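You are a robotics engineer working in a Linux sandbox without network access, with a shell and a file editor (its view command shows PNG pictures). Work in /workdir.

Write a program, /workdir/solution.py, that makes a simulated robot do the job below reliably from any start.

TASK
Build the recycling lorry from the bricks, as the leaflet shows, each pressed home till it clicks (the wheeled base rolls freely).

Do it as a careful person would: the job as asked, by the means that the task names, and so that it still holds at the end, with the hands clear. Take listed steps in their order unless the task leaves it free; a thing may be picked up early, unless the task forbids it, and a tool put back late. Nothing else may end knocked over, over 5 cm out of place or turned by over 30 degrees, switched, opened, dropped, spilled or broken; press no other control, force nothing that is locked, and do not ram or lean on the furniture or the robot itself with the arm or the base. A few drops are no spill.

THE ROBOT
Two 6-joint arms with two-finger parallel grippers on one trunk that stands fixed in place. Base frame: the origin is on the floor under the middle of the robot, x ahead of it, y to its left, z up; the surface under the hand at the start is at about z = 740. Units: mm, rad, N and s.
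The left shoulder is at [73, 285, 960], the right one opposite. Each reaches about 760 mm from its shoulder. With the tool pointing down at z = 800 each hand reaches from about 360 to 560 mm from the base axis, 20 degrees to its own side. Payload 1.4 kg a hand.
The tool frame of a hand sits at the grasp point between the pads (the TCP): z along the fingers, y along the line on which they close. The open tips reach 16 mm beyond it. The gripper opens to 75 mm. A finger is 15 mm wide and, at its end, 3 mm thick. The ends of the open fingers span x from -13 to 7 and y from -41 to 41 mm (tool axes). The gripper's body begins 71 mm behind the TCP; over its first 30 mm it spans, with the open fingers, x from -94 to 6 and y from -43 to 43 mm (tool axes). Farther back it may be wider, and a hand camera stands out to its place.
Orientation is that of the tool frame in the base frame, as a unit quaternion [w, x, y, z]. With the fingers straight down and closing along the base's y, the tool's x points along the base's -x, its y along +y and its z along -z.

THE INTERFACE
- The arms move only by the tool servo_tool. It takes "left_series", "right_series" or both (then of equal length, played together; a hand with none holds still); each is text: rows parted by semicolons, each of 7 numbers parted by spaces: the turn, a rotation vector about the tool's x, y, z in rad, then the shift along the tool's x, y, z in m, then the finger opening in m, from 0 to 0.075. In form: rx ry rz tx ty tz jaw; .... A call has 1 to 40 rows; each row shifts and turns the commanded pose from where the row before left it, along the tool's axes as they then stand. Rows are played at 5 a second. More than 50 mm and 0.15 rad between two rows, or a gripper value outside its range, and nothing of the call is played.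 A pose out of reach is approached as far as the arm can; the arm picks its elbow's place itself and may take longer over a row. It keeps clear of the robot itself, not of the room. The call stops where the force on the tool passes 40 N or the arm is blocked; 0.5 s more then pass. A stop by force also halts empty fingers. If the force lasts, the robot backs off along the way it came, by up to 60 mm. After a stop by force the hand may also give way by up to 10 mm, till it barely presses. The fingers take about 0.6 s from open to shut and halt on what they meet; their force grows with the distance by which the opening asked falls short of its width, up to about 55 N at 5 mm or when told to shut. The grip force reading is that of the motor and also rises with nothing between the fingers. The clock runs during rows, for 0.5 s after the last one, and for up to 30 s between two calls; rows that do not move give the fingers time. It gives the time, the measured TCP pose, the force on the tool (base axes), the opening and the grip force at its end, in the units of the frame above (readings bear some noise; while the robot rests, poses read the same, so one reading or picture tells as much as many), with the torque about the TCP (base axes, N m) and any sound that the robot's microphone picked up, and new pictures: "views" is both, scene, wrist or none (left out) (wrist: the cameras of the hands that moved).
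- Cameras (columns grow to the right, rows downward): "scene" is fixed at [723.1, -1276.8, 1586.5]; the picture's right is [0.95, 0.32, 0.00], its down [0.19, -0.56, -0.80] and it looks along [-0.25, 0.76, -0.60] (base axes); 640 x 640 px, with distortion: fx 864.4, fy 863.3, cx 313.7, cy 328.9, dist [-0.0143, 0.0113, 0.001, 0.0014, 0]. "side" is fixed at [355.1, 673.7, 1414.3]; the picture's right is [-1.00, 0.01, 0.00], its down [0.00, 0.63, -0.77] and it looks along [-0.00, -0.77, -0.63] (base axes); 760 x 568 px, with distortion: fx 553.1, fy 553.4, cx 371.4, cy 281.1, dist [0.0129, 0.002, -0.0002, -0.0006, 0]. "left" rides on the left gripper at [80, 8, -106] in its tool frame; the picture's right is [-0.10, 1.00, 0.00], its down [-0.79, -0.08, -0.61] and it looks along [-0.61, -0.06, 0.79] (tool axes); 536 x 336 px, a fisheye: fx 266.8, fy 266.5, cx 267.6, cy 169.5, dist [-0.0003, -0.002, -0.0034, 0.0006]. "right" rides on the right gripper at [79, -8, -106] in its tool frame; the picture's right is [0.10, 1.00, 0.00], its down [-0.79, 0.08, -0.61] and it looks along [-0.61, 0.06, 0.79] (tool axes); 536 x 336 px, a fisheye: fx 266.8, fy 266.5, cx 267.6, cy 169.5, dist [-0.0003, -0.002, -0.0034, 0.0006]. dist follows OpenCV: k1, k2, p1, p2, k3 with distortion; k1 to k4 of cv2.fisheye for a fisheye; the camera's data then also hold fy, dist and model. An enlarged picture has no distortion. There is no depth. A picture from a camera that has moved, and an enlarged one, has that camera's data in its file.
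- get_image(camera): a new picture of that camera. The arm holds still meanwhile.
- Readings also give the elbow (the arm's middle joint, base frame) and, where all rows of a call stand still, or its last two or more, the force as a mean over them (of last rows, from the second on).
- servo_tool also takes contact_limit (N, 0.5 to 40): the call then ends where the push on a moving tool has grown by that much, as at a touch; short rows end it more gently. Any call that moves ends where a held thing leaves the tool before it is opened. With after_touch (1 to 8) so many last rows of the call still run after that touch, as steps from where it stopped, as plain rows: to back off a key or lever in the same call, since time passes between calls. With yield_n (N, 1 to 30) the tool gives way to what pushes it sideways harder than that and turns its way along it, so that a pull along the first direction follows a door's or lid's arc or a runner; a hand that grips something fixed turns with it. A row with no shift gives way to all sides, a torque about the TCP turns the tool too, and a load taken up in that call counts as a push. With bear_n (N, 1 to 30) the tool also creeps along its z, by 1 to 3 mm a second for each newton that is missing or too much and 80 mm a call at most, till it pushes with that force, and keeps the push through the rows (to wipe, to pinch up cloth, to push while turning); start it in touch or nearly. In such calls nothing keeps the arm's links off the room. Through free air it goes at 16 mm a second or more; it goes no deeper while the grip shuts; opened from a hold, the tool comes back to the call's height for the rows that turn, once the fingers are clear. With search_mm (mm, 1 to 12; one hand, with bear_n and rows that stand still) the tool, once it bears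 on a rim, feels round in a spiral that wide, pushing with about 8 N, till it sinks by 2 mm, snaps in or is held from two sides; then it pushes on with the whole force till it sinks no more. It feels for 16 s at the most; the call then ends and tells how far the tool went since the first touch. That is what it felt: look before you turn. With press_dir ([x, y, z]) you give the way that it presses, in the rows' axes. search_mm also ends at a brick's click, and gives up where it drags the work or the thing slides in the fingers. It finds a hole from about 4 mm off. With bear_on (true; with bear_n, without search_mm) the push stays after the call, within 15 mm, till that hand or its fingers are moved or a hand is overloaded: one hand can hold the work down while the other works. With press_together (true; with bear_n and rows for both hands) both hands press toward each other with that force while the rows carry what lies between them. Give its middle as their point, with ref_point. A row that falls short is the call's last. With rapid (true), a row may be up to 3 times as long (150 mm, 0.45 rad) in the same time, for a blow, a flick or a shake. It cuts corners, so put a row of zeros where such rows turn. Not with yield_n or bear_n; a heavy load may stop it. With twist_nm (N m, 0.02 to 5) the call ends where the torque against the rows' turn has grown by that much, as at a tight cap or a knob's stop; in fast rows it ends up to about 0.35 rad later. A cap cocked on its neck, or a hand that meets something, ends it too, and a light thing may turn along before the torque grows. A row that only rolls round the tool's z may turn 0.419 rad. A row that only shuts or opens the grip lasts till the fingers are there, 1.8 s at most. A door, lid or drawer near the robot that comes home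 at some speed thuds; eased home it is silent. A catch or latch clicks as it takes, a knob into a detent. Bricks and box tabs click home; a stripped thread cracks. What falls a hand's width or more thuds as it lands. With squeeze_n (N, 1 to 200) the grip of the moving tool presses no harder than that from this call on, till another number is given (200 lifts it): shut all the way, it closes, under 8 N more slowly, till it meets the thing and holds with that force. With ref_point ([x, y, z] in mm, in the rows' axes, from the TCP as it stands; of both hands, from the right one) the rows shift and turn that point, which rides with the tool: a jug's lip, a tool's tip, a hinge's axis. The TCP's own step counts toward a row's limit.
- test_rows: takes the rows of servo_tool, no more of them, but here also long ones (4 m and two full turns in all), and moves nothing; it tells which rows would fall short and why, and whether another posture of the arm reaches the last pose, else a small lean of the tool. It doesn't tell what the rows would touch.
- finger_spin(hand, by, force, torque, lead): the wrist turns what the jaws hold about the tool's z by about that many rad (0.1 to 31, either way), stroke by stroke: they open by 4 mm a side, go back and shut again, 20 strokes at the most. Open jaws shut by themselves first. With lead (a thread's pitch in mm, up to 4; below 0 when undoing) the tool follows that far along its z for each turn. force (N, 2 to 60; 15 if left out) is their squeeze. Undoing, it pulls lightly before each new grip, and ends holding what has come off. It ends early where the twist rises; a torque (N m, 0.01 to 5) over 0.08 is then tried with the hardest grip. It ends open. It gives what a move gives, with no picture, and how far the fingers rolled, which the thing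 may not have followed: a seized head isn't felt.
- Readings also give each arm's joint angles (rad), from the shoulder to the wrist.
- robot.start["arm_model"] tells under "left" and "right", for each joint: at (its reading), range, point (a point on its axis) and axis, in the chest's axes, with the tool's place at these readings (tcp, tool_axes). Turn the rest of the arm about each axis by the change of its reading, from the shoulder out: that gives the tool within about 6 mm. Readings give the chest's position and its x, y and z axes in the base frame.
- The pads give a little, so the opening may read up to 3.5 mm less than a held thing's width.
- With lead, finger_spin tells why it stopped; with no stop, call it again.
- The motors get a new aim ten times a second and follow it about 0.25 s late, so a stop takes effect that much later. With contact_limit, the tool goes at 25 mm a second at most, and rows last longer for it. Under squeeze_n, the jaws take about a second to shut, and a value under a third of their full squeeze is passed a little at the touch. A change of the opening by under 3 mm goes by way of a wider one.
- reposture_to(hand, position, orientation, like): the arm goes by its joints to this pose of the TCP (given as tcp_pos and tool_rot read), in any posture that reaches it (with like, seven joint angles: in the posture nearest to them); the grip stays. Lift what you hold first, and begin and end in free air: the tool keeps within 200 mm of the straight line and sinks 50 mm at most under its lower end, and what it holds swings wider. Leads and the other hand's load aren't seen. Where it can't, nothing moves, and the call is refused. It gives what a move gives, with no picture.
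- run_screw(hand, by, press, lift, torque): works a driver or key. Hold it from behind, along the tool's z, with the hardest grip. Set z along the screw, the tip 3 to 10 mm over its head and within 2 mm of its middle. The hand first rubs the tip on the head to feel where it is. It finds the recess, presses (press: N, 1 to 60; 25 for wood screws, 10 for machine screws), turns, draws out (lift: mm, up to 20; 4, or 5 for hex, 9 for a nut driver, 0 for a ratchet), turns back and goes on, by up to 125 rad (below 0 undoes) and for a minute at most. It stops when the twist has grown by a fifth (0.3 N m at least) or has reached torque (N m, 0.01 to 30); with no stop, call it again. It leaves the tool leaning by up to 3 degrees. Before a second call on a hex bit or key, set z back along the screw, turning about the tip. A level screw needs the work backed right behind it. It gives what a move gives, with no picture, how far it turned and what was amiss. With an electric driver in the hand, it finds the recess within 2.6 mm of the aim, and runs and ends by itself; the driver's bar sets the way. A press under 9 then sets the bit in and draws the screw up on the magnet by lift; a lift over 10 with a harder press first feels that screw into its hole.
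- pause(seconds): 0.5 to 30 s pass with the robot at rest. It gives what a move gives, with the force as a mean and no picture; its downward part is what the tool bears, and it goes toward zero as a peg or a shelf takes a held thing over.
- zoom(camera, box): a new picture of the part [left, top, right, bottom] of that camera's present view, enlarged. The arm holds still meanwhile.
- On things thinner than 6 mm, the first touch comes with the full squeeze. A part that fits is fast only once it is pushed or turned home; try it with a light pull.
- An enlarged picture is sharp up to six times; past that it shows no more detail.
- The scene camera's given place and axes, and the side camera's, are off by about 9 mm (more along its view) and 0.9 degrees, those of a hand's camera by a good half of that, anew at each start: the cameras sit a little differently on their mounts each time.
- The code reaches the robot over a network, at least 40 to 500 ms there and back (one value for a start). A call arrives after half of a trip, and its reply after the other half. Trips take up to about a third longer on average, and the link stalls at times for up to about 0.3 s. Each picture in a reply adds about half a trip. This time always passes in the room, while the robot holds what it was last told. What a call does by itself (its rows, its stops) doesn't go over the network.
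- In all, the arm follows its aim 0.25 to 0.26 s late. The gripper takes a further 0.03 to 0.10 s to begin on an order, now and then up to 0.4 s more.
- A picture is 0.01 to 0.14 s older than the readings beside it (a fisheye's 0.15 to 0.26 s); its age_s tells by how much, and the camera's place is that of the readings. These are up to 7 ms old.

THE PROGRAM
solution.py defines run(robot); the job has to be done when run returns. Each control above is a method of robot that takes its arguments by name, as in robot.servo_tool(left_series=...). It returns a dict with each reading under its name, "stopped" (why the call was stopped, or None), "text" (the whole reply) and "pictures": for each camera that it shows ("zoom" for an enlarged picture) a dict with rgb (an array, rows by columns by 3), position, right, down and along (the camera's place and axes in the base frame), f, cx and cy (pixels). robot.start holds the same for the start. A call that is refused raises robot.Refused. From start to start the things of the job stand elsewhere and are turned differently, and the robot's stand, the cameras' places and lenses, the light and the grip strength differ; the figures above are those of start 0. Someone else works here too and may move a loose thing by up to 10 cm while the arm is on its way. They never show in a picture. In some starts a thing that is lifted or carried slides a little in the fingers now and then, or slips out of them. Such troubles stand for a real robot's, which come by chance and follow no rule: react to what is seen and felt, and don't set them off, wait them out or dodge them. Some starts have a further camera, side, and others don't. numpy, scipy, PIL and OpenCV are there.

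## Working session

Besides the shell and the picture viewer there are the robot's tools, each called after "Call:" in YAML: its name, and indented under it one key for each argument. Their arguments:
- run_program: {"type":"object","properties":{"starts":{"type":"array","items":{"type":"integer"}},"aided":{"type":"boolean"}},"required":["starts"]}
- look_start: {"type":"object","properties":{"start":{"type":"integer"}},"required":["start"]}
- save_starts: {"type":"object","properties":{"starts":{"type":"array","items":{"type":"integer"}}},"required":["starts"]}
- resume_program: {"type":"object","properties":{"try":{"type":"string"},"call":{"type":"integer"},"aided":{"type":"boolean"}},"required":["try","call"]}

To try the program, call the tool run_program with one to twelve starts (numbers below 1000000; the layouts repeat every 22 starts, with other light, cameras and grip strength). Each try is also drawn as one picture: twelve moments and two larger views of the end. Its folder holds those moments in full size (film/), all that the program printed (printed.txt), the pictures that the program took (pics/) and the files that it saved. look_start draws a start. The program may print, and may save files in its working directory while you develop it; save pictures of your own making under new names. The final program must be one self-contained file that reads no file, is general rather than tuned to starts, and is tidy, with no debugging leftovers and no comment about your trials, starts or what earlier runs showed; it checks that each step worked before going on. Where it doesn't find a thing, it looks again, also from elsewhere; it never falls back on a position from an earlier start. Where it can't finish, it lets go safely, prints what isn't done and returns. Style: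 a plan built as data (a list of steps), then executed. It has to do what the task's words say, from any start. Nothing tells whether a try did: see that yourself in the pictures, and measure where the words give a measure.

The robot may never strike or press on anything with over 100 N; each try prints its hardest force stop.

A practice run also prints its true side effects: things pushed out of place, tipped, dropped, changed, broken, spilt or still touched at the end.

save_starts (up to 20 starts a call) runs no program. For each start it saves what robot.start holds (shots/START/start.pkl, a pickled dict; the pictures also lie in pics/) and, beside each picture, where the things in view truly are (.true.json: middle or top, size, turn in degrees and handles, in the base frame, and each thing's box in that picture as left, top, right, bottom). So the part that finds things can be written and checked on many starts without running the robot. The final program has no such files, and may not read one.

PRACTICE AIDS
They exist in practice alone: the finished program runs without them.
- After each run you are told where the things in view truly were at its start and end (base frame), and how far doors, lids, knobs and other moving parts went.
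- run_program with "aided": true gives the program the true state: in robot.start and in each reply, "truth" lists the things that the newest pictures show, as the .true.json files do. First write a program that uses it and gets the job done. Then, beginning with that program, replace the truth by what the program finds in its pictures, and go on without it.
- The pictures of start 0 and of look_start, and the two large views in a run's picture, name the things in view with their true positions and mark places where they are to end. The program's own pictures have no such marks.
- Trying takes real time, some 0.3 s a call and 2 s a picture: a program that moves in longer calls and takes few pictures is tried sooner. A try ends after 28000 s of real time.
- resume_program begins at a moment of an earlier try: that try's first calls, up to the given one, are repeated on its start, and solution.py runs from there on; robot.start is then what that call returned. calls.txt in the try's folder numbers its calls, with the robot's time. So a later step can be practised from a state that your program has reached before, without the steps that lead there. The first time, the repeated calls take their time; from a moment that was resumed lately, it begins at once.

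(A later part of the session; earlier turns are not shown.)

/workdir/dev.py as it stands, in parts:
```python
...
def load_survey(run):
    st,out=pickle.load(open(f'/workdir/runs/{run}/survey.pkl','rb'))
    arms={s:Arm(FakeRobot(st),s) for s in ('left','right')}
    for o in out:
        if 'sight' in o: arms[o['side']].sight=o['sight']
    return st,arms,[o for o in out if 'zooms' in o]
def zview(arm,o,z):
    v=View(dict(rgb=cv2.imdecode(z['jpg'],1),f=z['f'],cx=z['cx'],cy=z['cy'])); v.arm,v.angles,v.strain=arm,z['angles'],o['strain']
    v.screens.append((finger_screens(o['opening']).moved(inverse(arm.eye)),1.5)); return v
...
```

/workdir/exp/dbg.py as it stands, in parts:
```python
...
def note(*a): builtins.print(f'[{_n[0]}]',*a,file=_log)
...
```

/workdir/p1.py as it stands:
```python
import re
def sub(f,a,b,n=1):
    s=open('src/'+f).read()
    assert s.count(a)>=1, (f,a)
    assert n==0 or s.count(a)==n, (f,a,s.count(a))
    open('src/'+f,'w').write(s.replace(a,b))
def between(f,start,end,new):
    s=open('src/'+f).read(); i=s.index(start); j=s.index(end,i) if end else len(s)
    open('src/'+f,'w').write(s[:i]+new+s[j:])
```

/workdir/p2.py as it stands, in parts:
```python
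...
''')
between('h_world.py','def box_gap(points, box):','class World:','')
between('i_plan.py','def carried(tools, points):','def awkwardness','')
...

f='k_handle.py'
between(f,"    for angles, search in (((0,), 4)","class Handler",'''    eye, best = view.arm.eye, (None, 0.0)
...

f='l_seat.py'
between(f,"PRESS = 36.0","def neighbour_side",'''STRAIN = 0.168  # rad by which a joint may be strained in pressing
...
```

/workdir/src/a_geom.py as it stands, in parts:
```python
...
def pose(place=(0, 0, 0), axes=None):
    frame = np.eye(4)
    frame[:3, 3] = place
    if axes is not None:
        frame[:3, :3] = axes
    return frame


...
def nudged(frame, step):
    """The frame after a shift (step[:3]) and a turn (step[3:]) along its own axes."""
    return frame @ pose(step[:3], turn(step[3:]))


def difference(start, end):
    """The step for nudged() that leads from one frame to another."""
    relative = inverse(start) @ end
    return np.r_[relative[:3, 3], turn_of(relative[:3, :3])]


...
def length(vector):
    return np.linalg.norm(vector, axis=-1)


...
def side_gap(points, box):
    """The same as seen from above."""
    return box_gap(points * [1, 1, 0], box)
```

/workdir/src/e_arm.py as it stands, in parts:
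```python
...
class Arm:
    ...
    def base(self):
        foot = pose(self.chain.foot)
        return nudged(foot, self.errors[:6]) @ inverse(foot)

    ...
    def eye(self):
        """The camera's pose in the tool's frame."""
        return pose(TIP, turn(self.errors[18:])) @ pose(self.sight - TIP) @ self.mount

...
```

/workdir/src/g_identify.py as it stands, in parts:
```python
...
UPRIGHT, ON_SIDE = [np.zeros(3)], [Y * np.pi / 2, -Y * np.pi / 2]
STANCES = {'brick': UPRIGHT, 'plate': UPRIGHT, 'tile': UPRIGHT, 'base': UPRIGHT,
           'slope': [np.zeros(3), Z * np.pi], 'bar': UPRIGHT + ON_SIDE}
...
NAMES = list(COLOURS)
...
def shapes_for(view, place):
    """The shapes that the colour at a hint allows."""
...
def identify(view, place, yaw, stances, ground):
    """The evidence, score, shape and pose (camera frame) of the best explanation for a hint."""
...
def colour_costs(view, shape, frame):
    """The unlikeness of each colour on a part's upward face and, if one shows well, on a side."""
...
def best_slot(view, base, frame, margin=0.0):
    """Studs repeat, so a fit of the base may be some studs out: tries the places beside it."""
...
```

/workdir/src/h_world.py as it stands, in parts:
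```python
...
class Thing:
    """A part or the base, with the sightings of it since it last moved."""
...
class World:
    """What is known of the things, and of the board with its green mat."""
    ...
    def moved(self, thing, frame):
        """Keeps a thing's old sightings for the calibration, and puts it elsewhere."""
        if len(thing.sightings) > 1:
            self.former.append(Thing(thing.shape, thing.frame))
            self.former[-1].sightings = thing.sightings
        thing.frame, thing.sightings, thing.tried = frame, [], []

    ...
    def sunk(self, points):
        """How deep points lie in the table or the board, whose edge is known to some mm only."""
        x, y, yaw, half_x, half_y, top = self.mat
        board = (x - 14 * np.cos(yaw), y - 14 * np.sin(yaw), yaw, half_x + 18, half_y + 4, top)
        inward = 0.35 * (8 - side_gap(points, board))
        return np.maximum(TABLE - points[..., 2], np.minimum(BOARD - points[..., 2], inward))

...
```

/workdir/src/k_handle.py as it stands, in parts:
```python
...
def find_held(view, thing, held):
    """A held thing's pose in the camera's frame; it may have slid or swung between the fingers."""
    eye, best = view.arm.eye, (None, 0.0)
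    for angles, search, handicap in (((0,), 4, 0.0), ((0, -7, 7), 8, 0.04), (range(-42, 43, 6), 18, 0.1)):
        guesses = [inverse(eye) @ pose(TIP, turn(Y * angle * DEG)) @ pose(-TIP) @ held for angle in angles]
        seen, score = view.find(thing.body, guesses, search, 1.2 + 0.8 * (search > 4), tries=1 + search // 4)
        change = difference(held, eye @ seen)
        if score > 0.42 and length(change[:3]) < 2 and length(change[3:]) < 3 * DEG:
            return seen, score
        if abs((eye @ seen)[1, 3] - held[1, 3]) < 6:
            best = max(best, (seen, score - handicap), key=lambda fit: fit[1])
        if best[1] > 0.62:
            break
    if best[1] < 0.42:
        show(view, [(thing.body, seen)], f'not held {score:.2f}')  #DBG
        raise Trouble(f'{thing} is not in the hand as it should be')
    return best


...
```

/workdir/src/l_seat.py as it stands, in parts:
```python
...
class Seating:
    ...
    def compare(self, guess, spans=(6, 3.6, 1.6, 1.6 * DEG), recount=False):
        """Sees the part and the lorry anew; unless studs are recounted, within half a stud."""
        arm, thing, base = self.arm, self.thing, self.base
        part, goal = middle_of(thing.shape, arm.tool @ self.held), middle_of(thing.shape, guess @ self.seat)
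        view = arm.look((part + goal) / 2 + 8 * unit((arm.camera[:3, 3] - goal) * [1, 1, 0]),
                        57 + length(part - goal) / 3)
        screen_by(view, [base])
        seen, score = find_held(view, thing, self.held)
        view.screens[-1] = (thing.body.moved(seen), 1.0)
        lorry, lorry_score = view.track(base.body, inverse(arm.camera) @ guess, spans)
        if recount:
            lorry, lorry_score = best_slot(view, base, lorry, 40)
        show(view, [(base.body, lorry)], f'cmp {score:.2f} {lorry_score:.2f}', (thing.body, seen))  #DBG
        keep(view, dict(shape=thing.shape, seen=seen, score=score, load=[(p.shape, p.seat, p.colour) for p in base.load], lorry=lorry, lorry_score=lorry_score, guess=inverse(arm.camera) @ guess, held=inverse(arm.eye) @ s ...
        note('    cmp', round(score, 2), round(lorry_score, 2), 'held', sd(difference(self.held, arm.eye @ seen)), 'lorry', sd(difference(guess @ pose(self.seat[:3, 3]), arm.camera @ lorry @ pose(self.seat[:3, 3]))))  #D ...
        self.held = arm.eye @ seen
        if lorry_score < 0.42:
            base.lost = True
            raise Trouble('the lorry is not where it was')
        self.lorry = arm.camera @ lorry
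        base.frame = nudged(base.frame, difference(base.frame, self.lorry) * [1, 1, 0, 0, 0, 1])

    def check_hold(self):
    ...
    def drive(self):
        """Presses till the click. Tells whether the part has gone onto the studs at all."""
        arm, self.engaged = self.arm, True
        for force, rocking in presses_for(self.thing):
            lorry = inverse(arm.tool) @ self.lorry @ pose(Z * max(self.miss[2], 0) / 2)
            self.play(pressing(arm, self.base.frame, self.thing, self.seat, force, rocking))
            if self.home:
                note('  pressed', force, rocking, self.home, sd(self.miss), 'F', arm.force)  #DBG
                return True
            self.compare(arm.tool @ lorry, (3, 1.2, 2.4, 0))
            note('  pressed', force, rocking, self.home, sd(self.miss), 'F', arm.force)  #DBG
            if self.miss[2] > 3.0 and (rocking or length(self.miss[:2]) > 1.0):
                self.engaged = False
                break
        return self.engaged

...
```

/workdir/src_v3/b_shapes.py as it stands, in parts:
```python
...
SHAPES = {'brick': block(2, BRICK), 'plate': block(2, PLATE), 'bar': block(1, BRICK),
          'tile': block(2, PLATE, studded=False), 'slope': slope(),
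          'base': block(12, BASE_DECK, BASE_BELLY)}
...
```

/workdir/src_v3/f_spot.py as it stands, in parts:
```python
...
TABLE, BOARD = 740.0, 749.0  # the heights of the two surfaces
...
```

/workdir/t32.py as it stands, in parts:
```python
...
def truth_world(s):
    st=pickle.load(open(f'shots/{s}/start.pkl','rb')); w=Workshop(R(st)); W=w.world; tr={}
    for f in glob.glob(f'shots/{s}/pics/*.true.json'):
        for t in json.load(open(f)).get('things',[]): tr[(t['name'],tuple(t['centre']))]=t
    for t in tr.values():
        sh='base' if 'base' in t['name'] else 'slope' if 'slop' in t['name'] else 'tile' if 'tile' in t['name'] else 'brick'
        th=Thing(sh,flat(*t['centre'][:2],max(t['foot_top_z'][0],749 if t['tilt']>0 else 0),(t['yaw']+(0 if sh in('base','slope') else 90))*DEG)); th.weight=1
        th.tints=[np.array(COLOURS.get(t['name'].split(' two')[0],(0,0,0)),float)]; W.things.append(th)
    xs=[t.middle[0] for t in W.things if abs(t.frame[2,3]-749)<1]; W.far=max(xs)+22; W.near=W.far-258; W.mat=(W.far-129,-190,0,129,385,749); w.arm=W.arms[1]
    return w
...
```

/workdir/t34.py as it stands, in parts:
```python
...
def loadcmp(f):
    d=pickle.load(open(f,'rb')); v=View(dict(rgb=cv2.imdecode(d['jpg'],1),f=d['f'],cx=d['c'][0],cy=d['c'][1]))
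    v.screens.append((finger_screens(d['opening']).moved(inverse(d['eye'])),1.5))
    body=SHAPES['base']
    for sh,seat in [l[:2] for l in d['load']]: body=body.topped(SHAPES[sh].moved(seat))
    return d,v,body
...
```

```bash
cd /workdir; cat > p3.py <<'E'
from p1 import *
sub('k_handle.py',"        if score > 0.42 and length(change[:3]) < 2","        if score > enough and length(change[:3]) < 2")
sub('k_handle.py',"    eye, best = view.arm.eye, (None, 0.0)\n","    eye, best = view.arm.eye, (None, 0.0)\n    enough = 0.42 if thing.colour == 'black' else 0.58\n")
f='l_seat.py'
sub(f,'''        self.lorry = arm.camera @ lorry
        base.frame = nudged(base.frame, difference(base.frame, self.lorry) * [1, 1, 0, 0, 0, 1])
''','''        self.follow(arm.camera @ lorry)

    def follow(self, lorry):
        self.lorry, level = lorry, self.base.frame
        self.base.frame = nudged(level, difference(level, lorry) * [1, 1, 0, 0, 0, 1])
''')
sub(f,'''            if self.home:
                note(''','''            self.follow(arm.tool @ lorry)
            if self.home:
                note(''')
sub(f,"self.compare(arm.tool @ lorry, (3, 1.2, 2.4, 0))","self.compare(self.lorry, (3, 1.2, 2.4, 0))")
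E
python3 p3.py; sed -i "s/th.tints=\[np.array(COLOURS.get(t\['name'\].split(' two')\[0\],(0,0,0)),float)\]/th.misfits+=5*(np.array(NAMES)!=t['name'].split(' two')[0])/" t32.py; (python3 t32.py 0 1 2 3 4 5 6 7 8 9 10 > v/o1.txt 2>&1 &  python3 t32.py 11 12 13 14 15 16 17 18 19 20 21 > v/o2.txt 2>&1; wait); cat v/o1.txt v/o2.txt | sed 's/  */ /g'
```

```text
[0] shift with left 0.1 0.3 width 48.0 64.0 tool z [-0.41 0. -0.91]
[0] shift with left 0.0 0.1 width 48.0 64.0 tool z [ 0.21 -0. -0.98]
[0] shift with left 0.0 0.3 width 48.0 64.0 tool z [-0.21 0. -0.98]
0 far 535 base [ 448. -276.] -> [ 427. -300.] 90 c0.0 g0.0 |....... l0+0..... l0+0.. l0+0. t 0.4 1.6
[0] shift with right 0.5 0.7 width 32.0 48.0 tool z [-0. -0.57 -0.82]
[0] shift with right 0.9 1.2 width 32.0 48.0 tool z [-0. -0.71 -0.71]
[0] shift with right 3.6 4.1 width 32.0 48.0 tool z [ 0.12 0.71 -0.7 ]
[0] shift with left 0.4 0.5 width 48.0 64.0 tool z [-0.57 0. -0.82]
[0] shift with left 0.0 0.3 width 32.0 48.0 tool z [-0. -0.21 -0.98]
[0] shift with left 0.4 0.8 width 32.0 48.0 tool z [-0. -0.57 -0.82]
[0] shift with left 0.0 0.5 width 48.0 64.0 tool z [ 0.21 -0. -0.98]
[0] shift with left 0.0 0.4 width 32.0 48.0 tool z [ 0. 0.21 -0.98]
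[0] shift with left 0.0 0.6 width 48.0 64.0 tool z [ 0.21 -0. -0.98]
1 far 693 base [ 389. -266.] -> [ 495. -315.] 90 c2.1 g0.0 | r1+0....... r1+0. r4+0. l0+0. l0+0. l0+0. l0+0. l0+0. l0+0. t 0.3 3.2
[0] shift with left 0.2 0.6 width 32.0 48.0 tool z [-0. -0.41 -0.91]
[0] shift with left 0.1 0.4 width 32.0 48.0 tool z [-0. -0.41 -0.91]
[0] shift with left 0.0 0.3 width 48.0 64.0 tool z [ 0.21 0. -0.98]
[0] shift with left 0.0 0.4 width 48.0 64.0 tool z [-0.21 0. -0.98]
2 far 575 base [ 524. -271.] -> [ 437. -210.] 106 c0.5 g0.0 |........ l0+0.. l0+0. l0+0.. l0+0.. t 0.4 2.1
[0] shift with right 3.9 4.0 width 32.0 48.0 tool z [ 0.12 -0.71 -0.7 ]
[0] shift with left 0.4 0.6 width 32.0 48.0 tool z [ 0. 0.57 -0.82]
[0] shift with left 0.0 0.3 width 48.0 64.0 tool z [ 0.21 -0. -0.98]
[0] shift with right 0.4 0.7 width 32.0 48.0 tool z [-0. -0.57 -0.82]
[0] shift with left 0.9 1.1 width 48.0 64.0 tool z [-0.71 0. -0.71]
[0] shift with right 0.9 1.3 width 48.0 64.0 tool z [-0.71 0. -0.71]
[0] shift with left 0.0 0.3 width 48.0 64.0 tool z [ 0.21 0. -0.98]
[0] shift with left 0.0 0.2 width 48.0 64.0 tool z [ 0.21 0. -0.98]
3 far 685 base [ 545. -173.] -> [ 502. -180.] 106 c5.4 g0.0 |.... r4+0. l0+0... l0+0. r0+0. l1+0.. r1+0. l0+0. l0+0. t 0.3 2.7
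[0] shift with left 0.1 0.2 width 32.0 48.0 tool z [ 0. 0. -1.]
[0] shift with right 1.7 1.9 width 48.0 64.0 tool z [-0.21 -0.17 -0.96]
[0] shift with left 0.0 0.3 width 48.0 64.0 tool z [ 0.21 -0. -0.98]
[0] shift with left 0.0 0.3 width 48.0 64.0 tool z [ 0.21 -0. -0.98]
[0] shift with left 0.0 0.3 width 48.0 64.0 tool z [-0.21 0. -0.98]
4 far 540 base [ 441. -200.] -> [ 441. -200.] 94 c-0.1 g0.0 |...... l0+0.... r2+0. l0+0.. l0+0. l0+0. t 0.4 2.8
[0] shift with right 0.1 0.4 width 32.0 48.0 tool z [-0. -0.41 -0.91]
[0] shift with left 0.1 0.3 width 32.0 48.0 tool z [-0. -0.41 -0.91]
[0] shift with left 0.1 0.4 width 48.0 64.0 tool z [ 0.21 -0. -0.98]
[0] shift with left 0.0 0.5 width 48.0 64.0 tool z [ 0.21 -0. -0.98]
[0] shift with left 0.0 0.2 width 48.0 64.0 tool z [-0.21 0. -0.98]
5 far 592 base [ 500. -259.] -> [ 424. -300.] 90 c0.0 g0.0 |....... r0+0.... l0+0. l0+0. l0+0. l0+0. t 0.4 2.6
[0] shift with left 0.0 0.2 width 48.0 64.0 tool z [ 0.21 -0. -0.98]
[0] shift with left 0.0 0.4 width 48.0 64.0 tool z [ 0.21 -0. -0.98]
[0] shift with left 0.0 0.3 width 48.0 64.0 tool z [ 0.21 -0. -0.98]
[0] shift with right 0.1 0.4 width 32.0 48.0 tool z [-0. -0.41 -0.91]
6 far 625 base [ 559. -264.] -> [ 442. -105.] 106 c4.3 g0.1 |...... l0+0. l0+0... l0+0.. r0+0... t 0.3 1.5
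[0] shift with left 0.9 0.9 width 32.0 48.0 tool z [-0. -0.71 -0.71]
[0] shift with left 0.1 0.6 width 48.0 64.0 tool z [ 0.41 -0. -0.91]
[0] shift with left 0.7 1.1 width 32.0 48.0 tool z [-0. -0.57 -0.82]
[0] shift with left 0.0 0.0 width 32.0 48.0 tool z [ 0. 0.21 -0.98]
[0] shift with left 0.9 1.2 width 48.0 64.0 tool z [ 0.71 -0. -0.71]
[0] shift with left 0.0 0.1 width 48.0 64.0 tool z [ 0.21 -0. -0.98]
7 far 680 base [ 563. -118.] -> [ 482. -360.] 90 c2.7 g0.1 |........ l1+0. l0+0.. l1+0. l0+0. l1+0. l0+0. t 0.3 2.3
[0] shift with left 0.6 1.1 width 48.0 64.0 tool z [ 0.57 -0. -0.82]
[0] shift with left 0.0 0.0 width 48.0 64.0 tool z [ 0.21 -0. -0.98]
[0] shift with left 0.4 0.6 width 32.0 48.0 tool z [-0. -0.57 -0.82]
[0] shift with left 0.1 0.2 width 48.0 64.0 tool z [ 0.41 0. -0.91]
[0] shift with left 0.0 0.3 width 48.0 64.0 tool z [ 0.21 0. -0.98]
[0] shift with left 0.0 0.2 width 48.0 64.0 tool z [ 0.21 0. -0.98]
8 far 646 base [ 535. -172.] -> [ 448. -360.] 82 c0.4 g0.0 |........ l1+0.. l0+0. l0+0. l0+0. l0+0. l0+0. t 0.3 2.9
[0] shift with left 0.9 1.3 width 48.0 64.0 tool z [ 0.71 0. -0.71]
[0] shift with left 0.0 0.5 width 48.0 64.0 tool z [ 0.21 -0. -0.98]
[0] shift with left 0.0 0.1 width 48.0 64.0 tool z [-0.21 0. -0.98]
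[0] shift with left 0.3 0.3 width 48.0 64.0 tool z [-0.41 0. -0.91]
[0] shift with left 0.0 0.0 width 48.0 64.0 tool z [ 0.21 -0. -0.98]
9 far 647 base [ 585. -222.] -> [ 479. -390.] 82 c2.4 g1.3 |......... l1+0.. l0+0. l0+0. l0+0. l0+0. t 0.3 1.7
[0] shift with right 3.8 4.0 width 32.0 48.0 tool z [ 0. 0. -1.]
[0] shift with right 0.1 0.2 width 32.0 48.0 tool z [ 0. 0. -1.]
[0] shift with left 0.4 0.4 width 32.0 48.0 tool z [-0. -0.57 -0.82]
[0] shift with left 0.0 0.1 width 32.0 48.0 tool z [-0. -0.21 -0.98]
[0] shift with left 0.0 0.3 width 48.0 64.0 tool z [ 0.21 -0. -0.98]
10 far 602 base [ 535. -222.] -> [ 419. -300.] 90 c4.8 g0.0 | r4+0.. r0+0........ l0+0... l0+0. l0+0. t 0.4 2.5
[0] shift with left 0.0 0.5 width 48.0 64.0 tool z [ 0.21 0. -0.98]
[0] shift with left 0.0 0.2 width 48.0 64.0 tool z [ 0.21 0. -0.98]
[0] shift with left 0.0 0.2 width 48.0 64.0 tool z [-0.21 0. -0.98]
[0] shift with left 0.0 0.1 width 48.0 64.0 tool z [-0.21 0. -0.98]
11 far 523 base [ 501. -162.] -> [ 415. -435.] 74 c0.9 g0.0 |........... l0+0. l0+0. l0+0. l0+0. t 0.4 2.3
[0] shift with left 0.4 0.9 width 48.0 64.0 tool z [-0.57 0. -0.82]
[0] shift with left 0.0 0.1 width 48.0 64.0 tool z [ 0.21 0. -0.98]
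[0] shift with left 0.0 0.1 width 48.0 64.0 tool z [ 0.21 -0. -0.98]
[0] shift with left 0.0 0.0 width 48.0 64.0 tool z [-0.21 0. -0.98]
[0] shift with left 0.0 0.2 width 48.0 64.0 tool z [-0.21 0. -0.98]
12 far 616 base [ 485. -172.] -> [ 463. -150.] 114 c2.9 g0.0 |...... l0+0.... l0+0. l0+0. l0+0. l0+0.. t 0.4 2.5
[0] shift with right 0.0 0.1 width 32.0 48.0 tool z [-0. -0.21 -0.98]
[0] shift with left 2.3 2.5 width 48.0 64.0 tool z [-0.71 0. -0.71]
[0] shift with left 0.4 0.8 width 48.0 64.0 tool z [ 0.57 -0. -0.82]
[0] shift with left 0.1 0.5 width 48.0 64.0 tool z [-0.41 0. -0.91]
[0] shift with left 0.0 0.2 width 48.0 64.0 tool z [ 0.21 0. -0.98]
[0] shift with left 0.1 0.5 width 32.0 48.0 tool z [-0. -0.41 -0.91]
[0] shift with left 0.0 0.2 width 48.0 64.0 tool z [-0.21 0. -0.98]
[0] shift with left 0.0 0.1 width 48.0 64.0 tool z [-0.21 0. -0.98]
13 far 670 base [ 535. -122.] -> [ 472. -405.] 82 c5.8 g0.1 |. r0+0.... l2+0.. l0+0. l0+0.. l0+0.. l0+0. l0+0. l0+0. t 0.3 3.3
[0] shift with left 0.0 0.5 width 48.0 64.0 tool z [ 0.21 0. -0.98]
[0] shift with left 0.0 0.2 width 32.0 48.0 tool z [-0. -0.21 -0.98]
[0] shift with left 0.0 0.5 width 48.0 64.0 tool z [ 0.21 0. -0.98]
[0] shift with left 0.1 0.6 width 48.0 64.0 tool z [ 0. 0. -1.]
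14 far 548 base [ 435. -122.] -> [ 410. -180.] 106 c0.4 g0.0 |........ !inf[ 360. -519.] !10[ 292. -537.]. l0+0. l0+0. l0+0. l0+0. t 0.3 2.6
[0] shift with left 1.4 1.7 width 48.0 64.0 tool z [ 0.71 0. -0.71]
[0] shift with left 0.6 0.8 width 48.0 64.0 tool z [ 0.57 -0. -0.82]
[0] shift with left 0.0 0.1 width 48.0 64.0 tool z [-0.21 0. -0.98]
15 far 644 base [ 589. -122.] -> [ 461. -345.] 82 c1.3 g1.7 |........... l1+0.. l1+0. l0+0. t 0.3 1.0
[0] shift with left 0.2 0.3 width 48.0 64.0 tool z [-0.41 0. -0.91]
[0] shift with left 0.0 0.2 width 48.0 64.0 tool z [-0.21 0. -0.98]
[0] shift with left 0.0 0.1 width 48.0 64.0 tool z [ 0.21 0. -0.98]
16 far 580 base [ 530. -207.] -> [ 397. -345.] 82 c1.2 g0.0 |........... l0+0. l0+0.. l0+0. t 0.4 1.8
[0] shift with left 0.4 0.7 width 48.0 64.0 tool z [-0.57 0. -0.82]
[0] shift with left 0.0 0.0 width 48.0 64.0 tool z [ 0.21 -0. -0.98]
[0] shift with left 0.0 0.2 width 48.0 64.0 tool z [ 0.21 0. -0.98]
17 far 593 base [ 492. -295.] -> [ 440. -345.] 82 c0.3 g0.0 |......... l0+0... l0+0. l0+0.. t 0.4 1.6
[0] shift with right 12.5 12.6 width 32.0 41.0 tool z [ 0.17 -0. -0.98]
[0] shift with right 0.1 0.2 width 32.0 48.0 tool z [-0. -0.41 -0.91]
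[0] shift with left 0.4 0.5 width 32.0 48.0 tool z [-0. -0.57 -0.82]
[0] shift with left 0.1 0.5 width 48.0 64.0 tool z [ 0.41 -0. -0.91]
[0] shift with left 0.0 0.4 width 48.0 64.0 tool z [ 0.21 0. -0.98]
[0] shift with left 0.0 0.0 width 48.0 64.0 tool z [ 0.21 -0. -0.98]
18 far 629 base [ 585. -240.] -> [ 431. -300.] 90 c4.8 g0.3 | r12+0...... r0+0.... l0+0.. l0+0. l0+0. l0+0. t 0.4 3.3
[0] shift with right 0.2 0.5 width 32.0 48.0 tool z [-0. -0.41 -0.91]
[0] shift with left 0.1 0.5 width 32.0 48.0 tool z [ 0. 0.41 -0.91]
[0] shift with left 0.0 0.3 width 48.0 64.0 tool z [ 0.21 -0. -0.98]
[0] shift with left 0.0 0.0 width 48.0 64.0 tool z [ 0.21 0. -0.98]
19 far 591 base [ 480. -194.] -> [ 438. -270.] 90 c0.2 g0.0 |..... r0+0..... l0+0... l0+0. l0+0. t 0.4 2.4
[0] shift with left 0.4 0.5 width 48.0 64.0 tool z [ 0.57 -0. -0.82]
[0] shift with left 0.0 0.4 width 48.0 64.0 tool z [-0.21 0. -0.98]
[0] shift with left 0.0 0.3 width 48.0 64.0 tool z [ 0.21 -0. -0.98]
[0] shift with left 0.0 0.5 width 48.0 64.0 tool z [-0.21 0. -0.98]
[0] shift with left 0.0 0.4 width 48.0 64.0 tool z [-0.21 0. -0.98]
[0] shift with left 0.0 0.1 width 48.0 64.0 tool z [ 0.21 0. -0.98]
[0] shift with left 0.1 0.6 width 32.0 48.0 tool z [-0. -0.41 -0.91]
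20 far 643 base [ 503. -127.] -> [ 490. -180.] 98 c4.0 g0.0 |........ l0+0. l0+0. l0+0. l0+0. l0+0. l0+0. l0+0. t 0.4 2.7
[0] shift with right 0.5 0.5 width 48.0 64.0 tool z [-0.21 -0. -0.98]
[0] shift with right 0.1 0.1 width 32.0 48.0 tool z [-0. -0.41 -0.91]
[0] shift with left 0.1 0.6 width 32.0 48.0 tool z [ 0. 0. -1.]
[0] shift with left 0.0 0.4 width 48.0 64.0 tool z [ 0.21 0. -0.98]
[0] shift with left 0.0 0.2 width 48.0 64.0 tool z [ 0.21 0. -0.98]
[0] shift with left 0.0 0.2 width 48.0 64.0 tool z [-0.21 0. -0.98]
21 far 544 base [ 487. -296.] -> [ 421. -300.] 90 c0.0 g0.0 |..... r0+0... r0+0... l0+0. l0+0. l0+0. l0+0. t 0.3 2.3
```

```bash
cd /workdir; python3 - <<'E'
from p1 import *
sub('h_world.py',"inward = 0.35 * (8 - side_gap(points, board))","inward = np.minimum(0.35 * (8 - side_gap(points, board)), 3.8)")
E
python3 t32.py 14 | tail -1; cat > t44.py <<'E'
# smoke test of study / sight pieces on stored data
from dev import *
from t34 import loadcmp
st,arms,out=load_survey('019_start3'); W=World(list(arms.values()))
n=0
for o in out[:3]:
    arm=arms[o['side']]
    for z in o['zooms'][:6]:
        v=zview(arm,o,z); s,kind,place,yaw=z['hint']
        e,sc,shape,T=identify(v,place,yaw,{'base':UPRIGHT} if kind=='base' else {k:STANCES[k] for k in shapes_for(v,place)},BOARD)
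        if shape=='base': T,sc=best_slot(v,Thing(shape,T),T)
        if not shape: continue
        t=Thing(shape,T); c=colour_costs(v,shape,T); t.misfits+=np.log1p(c).sum(0); print(t,round(sc,2),c[:,t.misfits.argmin()],t.doubtful,end=' | ')
cols={(48,32):'green',(16,32):'red',(-16,32):'yellow',(-48,32):'blue',(80,32):'white',(-80,32):'black',(48,51):'green',(16,51):'red',(-16,51):'yellow',(-48,51):'blue',(80,51):'light blue',(-80,51):'orange'}
for f in ('023_start9/cmp/073','023_start21/cmp/10','023_start21/cmp/16','023_start0/cmp/13'):
    f=sorted(glob.glob('runs/'+f+'*.pkl'))[0]; d,v,body=loadcmp(f); b=Thing('base',np.eye(4)); b.body=body
    for sh,seat in d['load']:
        p=Thing(sh,seat); p.seat=seat; p.misfits+=5*(np.array(NAMES)!=cols.get((round(seat[0,3]),round(seat[2,3])),'grey')); b.load.append(p)
    v.screens.append((SHAPES[d['shape']].moved(d['seen']),1.)); print()
    for k in (0,2,-4):
        t=time.time(); fr,s=best_slot(v,b,d['lorry']@pose(X*16*k),40); print(f[5:],k,difference(d['lorry'],fr)[:2],round(time.time()-t,1))
E
python3 t44.py 2>&1 | sed 's/  */ /g' | grep -v 'slots \[0\. -' | cut -c1-700; ./build.sh
```

```text
14 far 548 base [ 435. -122.] -> [ 410. -180.] 106 c0.4 g0.0 |........ !9[ 360. -519.] !9[ 292. -537.]. l0+0. l0+0. l0+0. l0+0. t 0.4 2.8
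the dark grey base 0.73 [0.03 1.25] False | the red brick 0.84 [0.36 0.63] False | the green brick 0.84 [1.21 7.98] False | the purple brick 0.88 [0.73 1.57] False | the light blue brick 0.93 [0.08] True | the white brick 0.68 [5.2 7.92] True | the dark grey base 0.6 [0.45 1.08] False | the white plate 0.79 [0.03 0.17] False | the brown brick 0.82 [0.16 2.54] False | the purple brick 0.86 [0.65 0.9 ] False | the yellow brick 0.86 [0.35 0.33] False | the red brick 0.86 [0.32 0.41] False | the dark grey base 0.49 [1.05 4.41] False | the brown brick 0.89 [3.41 0.57] True | the yellow brick 0.86 [0.62 2.53] False | the green brick 0.86 [0.19 2.01] False | the yellow brick 0.86 [0.19 1.51] False 
[0] slots [ 0. -312. -401. -379. -353. -369. -550.] 617
023_start9/cmp/073.pkl 0 [ 0.04 -0. ] 0.3
[0] slots [ 0. -125. 57. -252. -255. -124. 369.] 248
[0] slots [ 0. -313. -401. -379. -354. -369. -550.] 617
023_start9/cmp/073.pkl 2 [ 0.04 -0. ] 0.6
[0] slots [ 0. 38. -36. -133. -91. 153. -83.] -86
[0] slots [ 0. 148. -113. -208. -181. 550. -152.] 67
[0] slots [ 0. -313. -401. -379. -353. -369. -550.] 617
023_start9/cmp/073.pkl -4 [ 0.03 -0. ] 1.1

[0] slots [ 0. -324. -269. -320. -279. -310. -277.] 491
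023_start21/cmp/104.pkl 0 [-0.01 -0.11] 0.4
[0] slots [ 0. -135. -14. -296. -229. -172. 310.] 180
[0] slots [ 0. -324. -269. -320. -279. -310. -277.] 490
023_start21/cmp/104.pkl 2 [-0.02 -0.12] 0.8
[0] slots [ 0. -34. -121. -185. -126. 215. 6.] -2
[0] slots [ 0. 8. -249. -265. -220. 277. -215.] 213
[0] slots [ 0. -324. -269. -320. -279. -310. -277.] 490
023_start21/cmp/104.pkl -4 [-0.02 -0.12] 1.0

[0] slots [ 0. -333. -185. -331. -258. -303. -255.] 482
023_start21/cmp/161.pkl 0 [ 0.04 -0.01] 0.5
[0] slots [ 0. -50. -30. -305. -242. -84. 303.] 180
[0] slots [ 0. -333. -185. -330. -258. -303. -255.] 482
023_start21/cmp/161.pkl 2 [ 0.04 -0.01] 1.0
[0] slots [ 0. -31. -113. -198. -171. 92. -67.] 135
[0] slots [ 0. 70. -123. -287. -241. 255. -92.] 227
[0] slots [ 0. -333. -185. -330. -258. -303. -255.] 482
023_start21/cmp/161.pkl -4 [ 0.04 -0.01] 1.2

[0] slots [ 0. -435. -279. -266. -394. -558. -414.] 568
023_start0/cmp/133.pkl 0 [0.03 0.05] 0.5
[0] slots [ 0. -127. 123. -143. -213. -188. 558.] 10
[0] slots [ 0. -435. -279. -266. -394. -558. -413.] 568
023_start0/cmp/133.pkl 2 [0.02 0.06] 1.0
[0] slots [ 0. -8. -105. -99. -206. 74. -89.] 80
[0] slots [ 0. 134. -83. -158. -274. 414. -75.] 154
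[0] slots [ 0. -435. -279. -266. -394. -558. -413.] 568
023_start0/cmp/133.pkl -4 [0.02 0.06] 1.2
2199 solution.py
```

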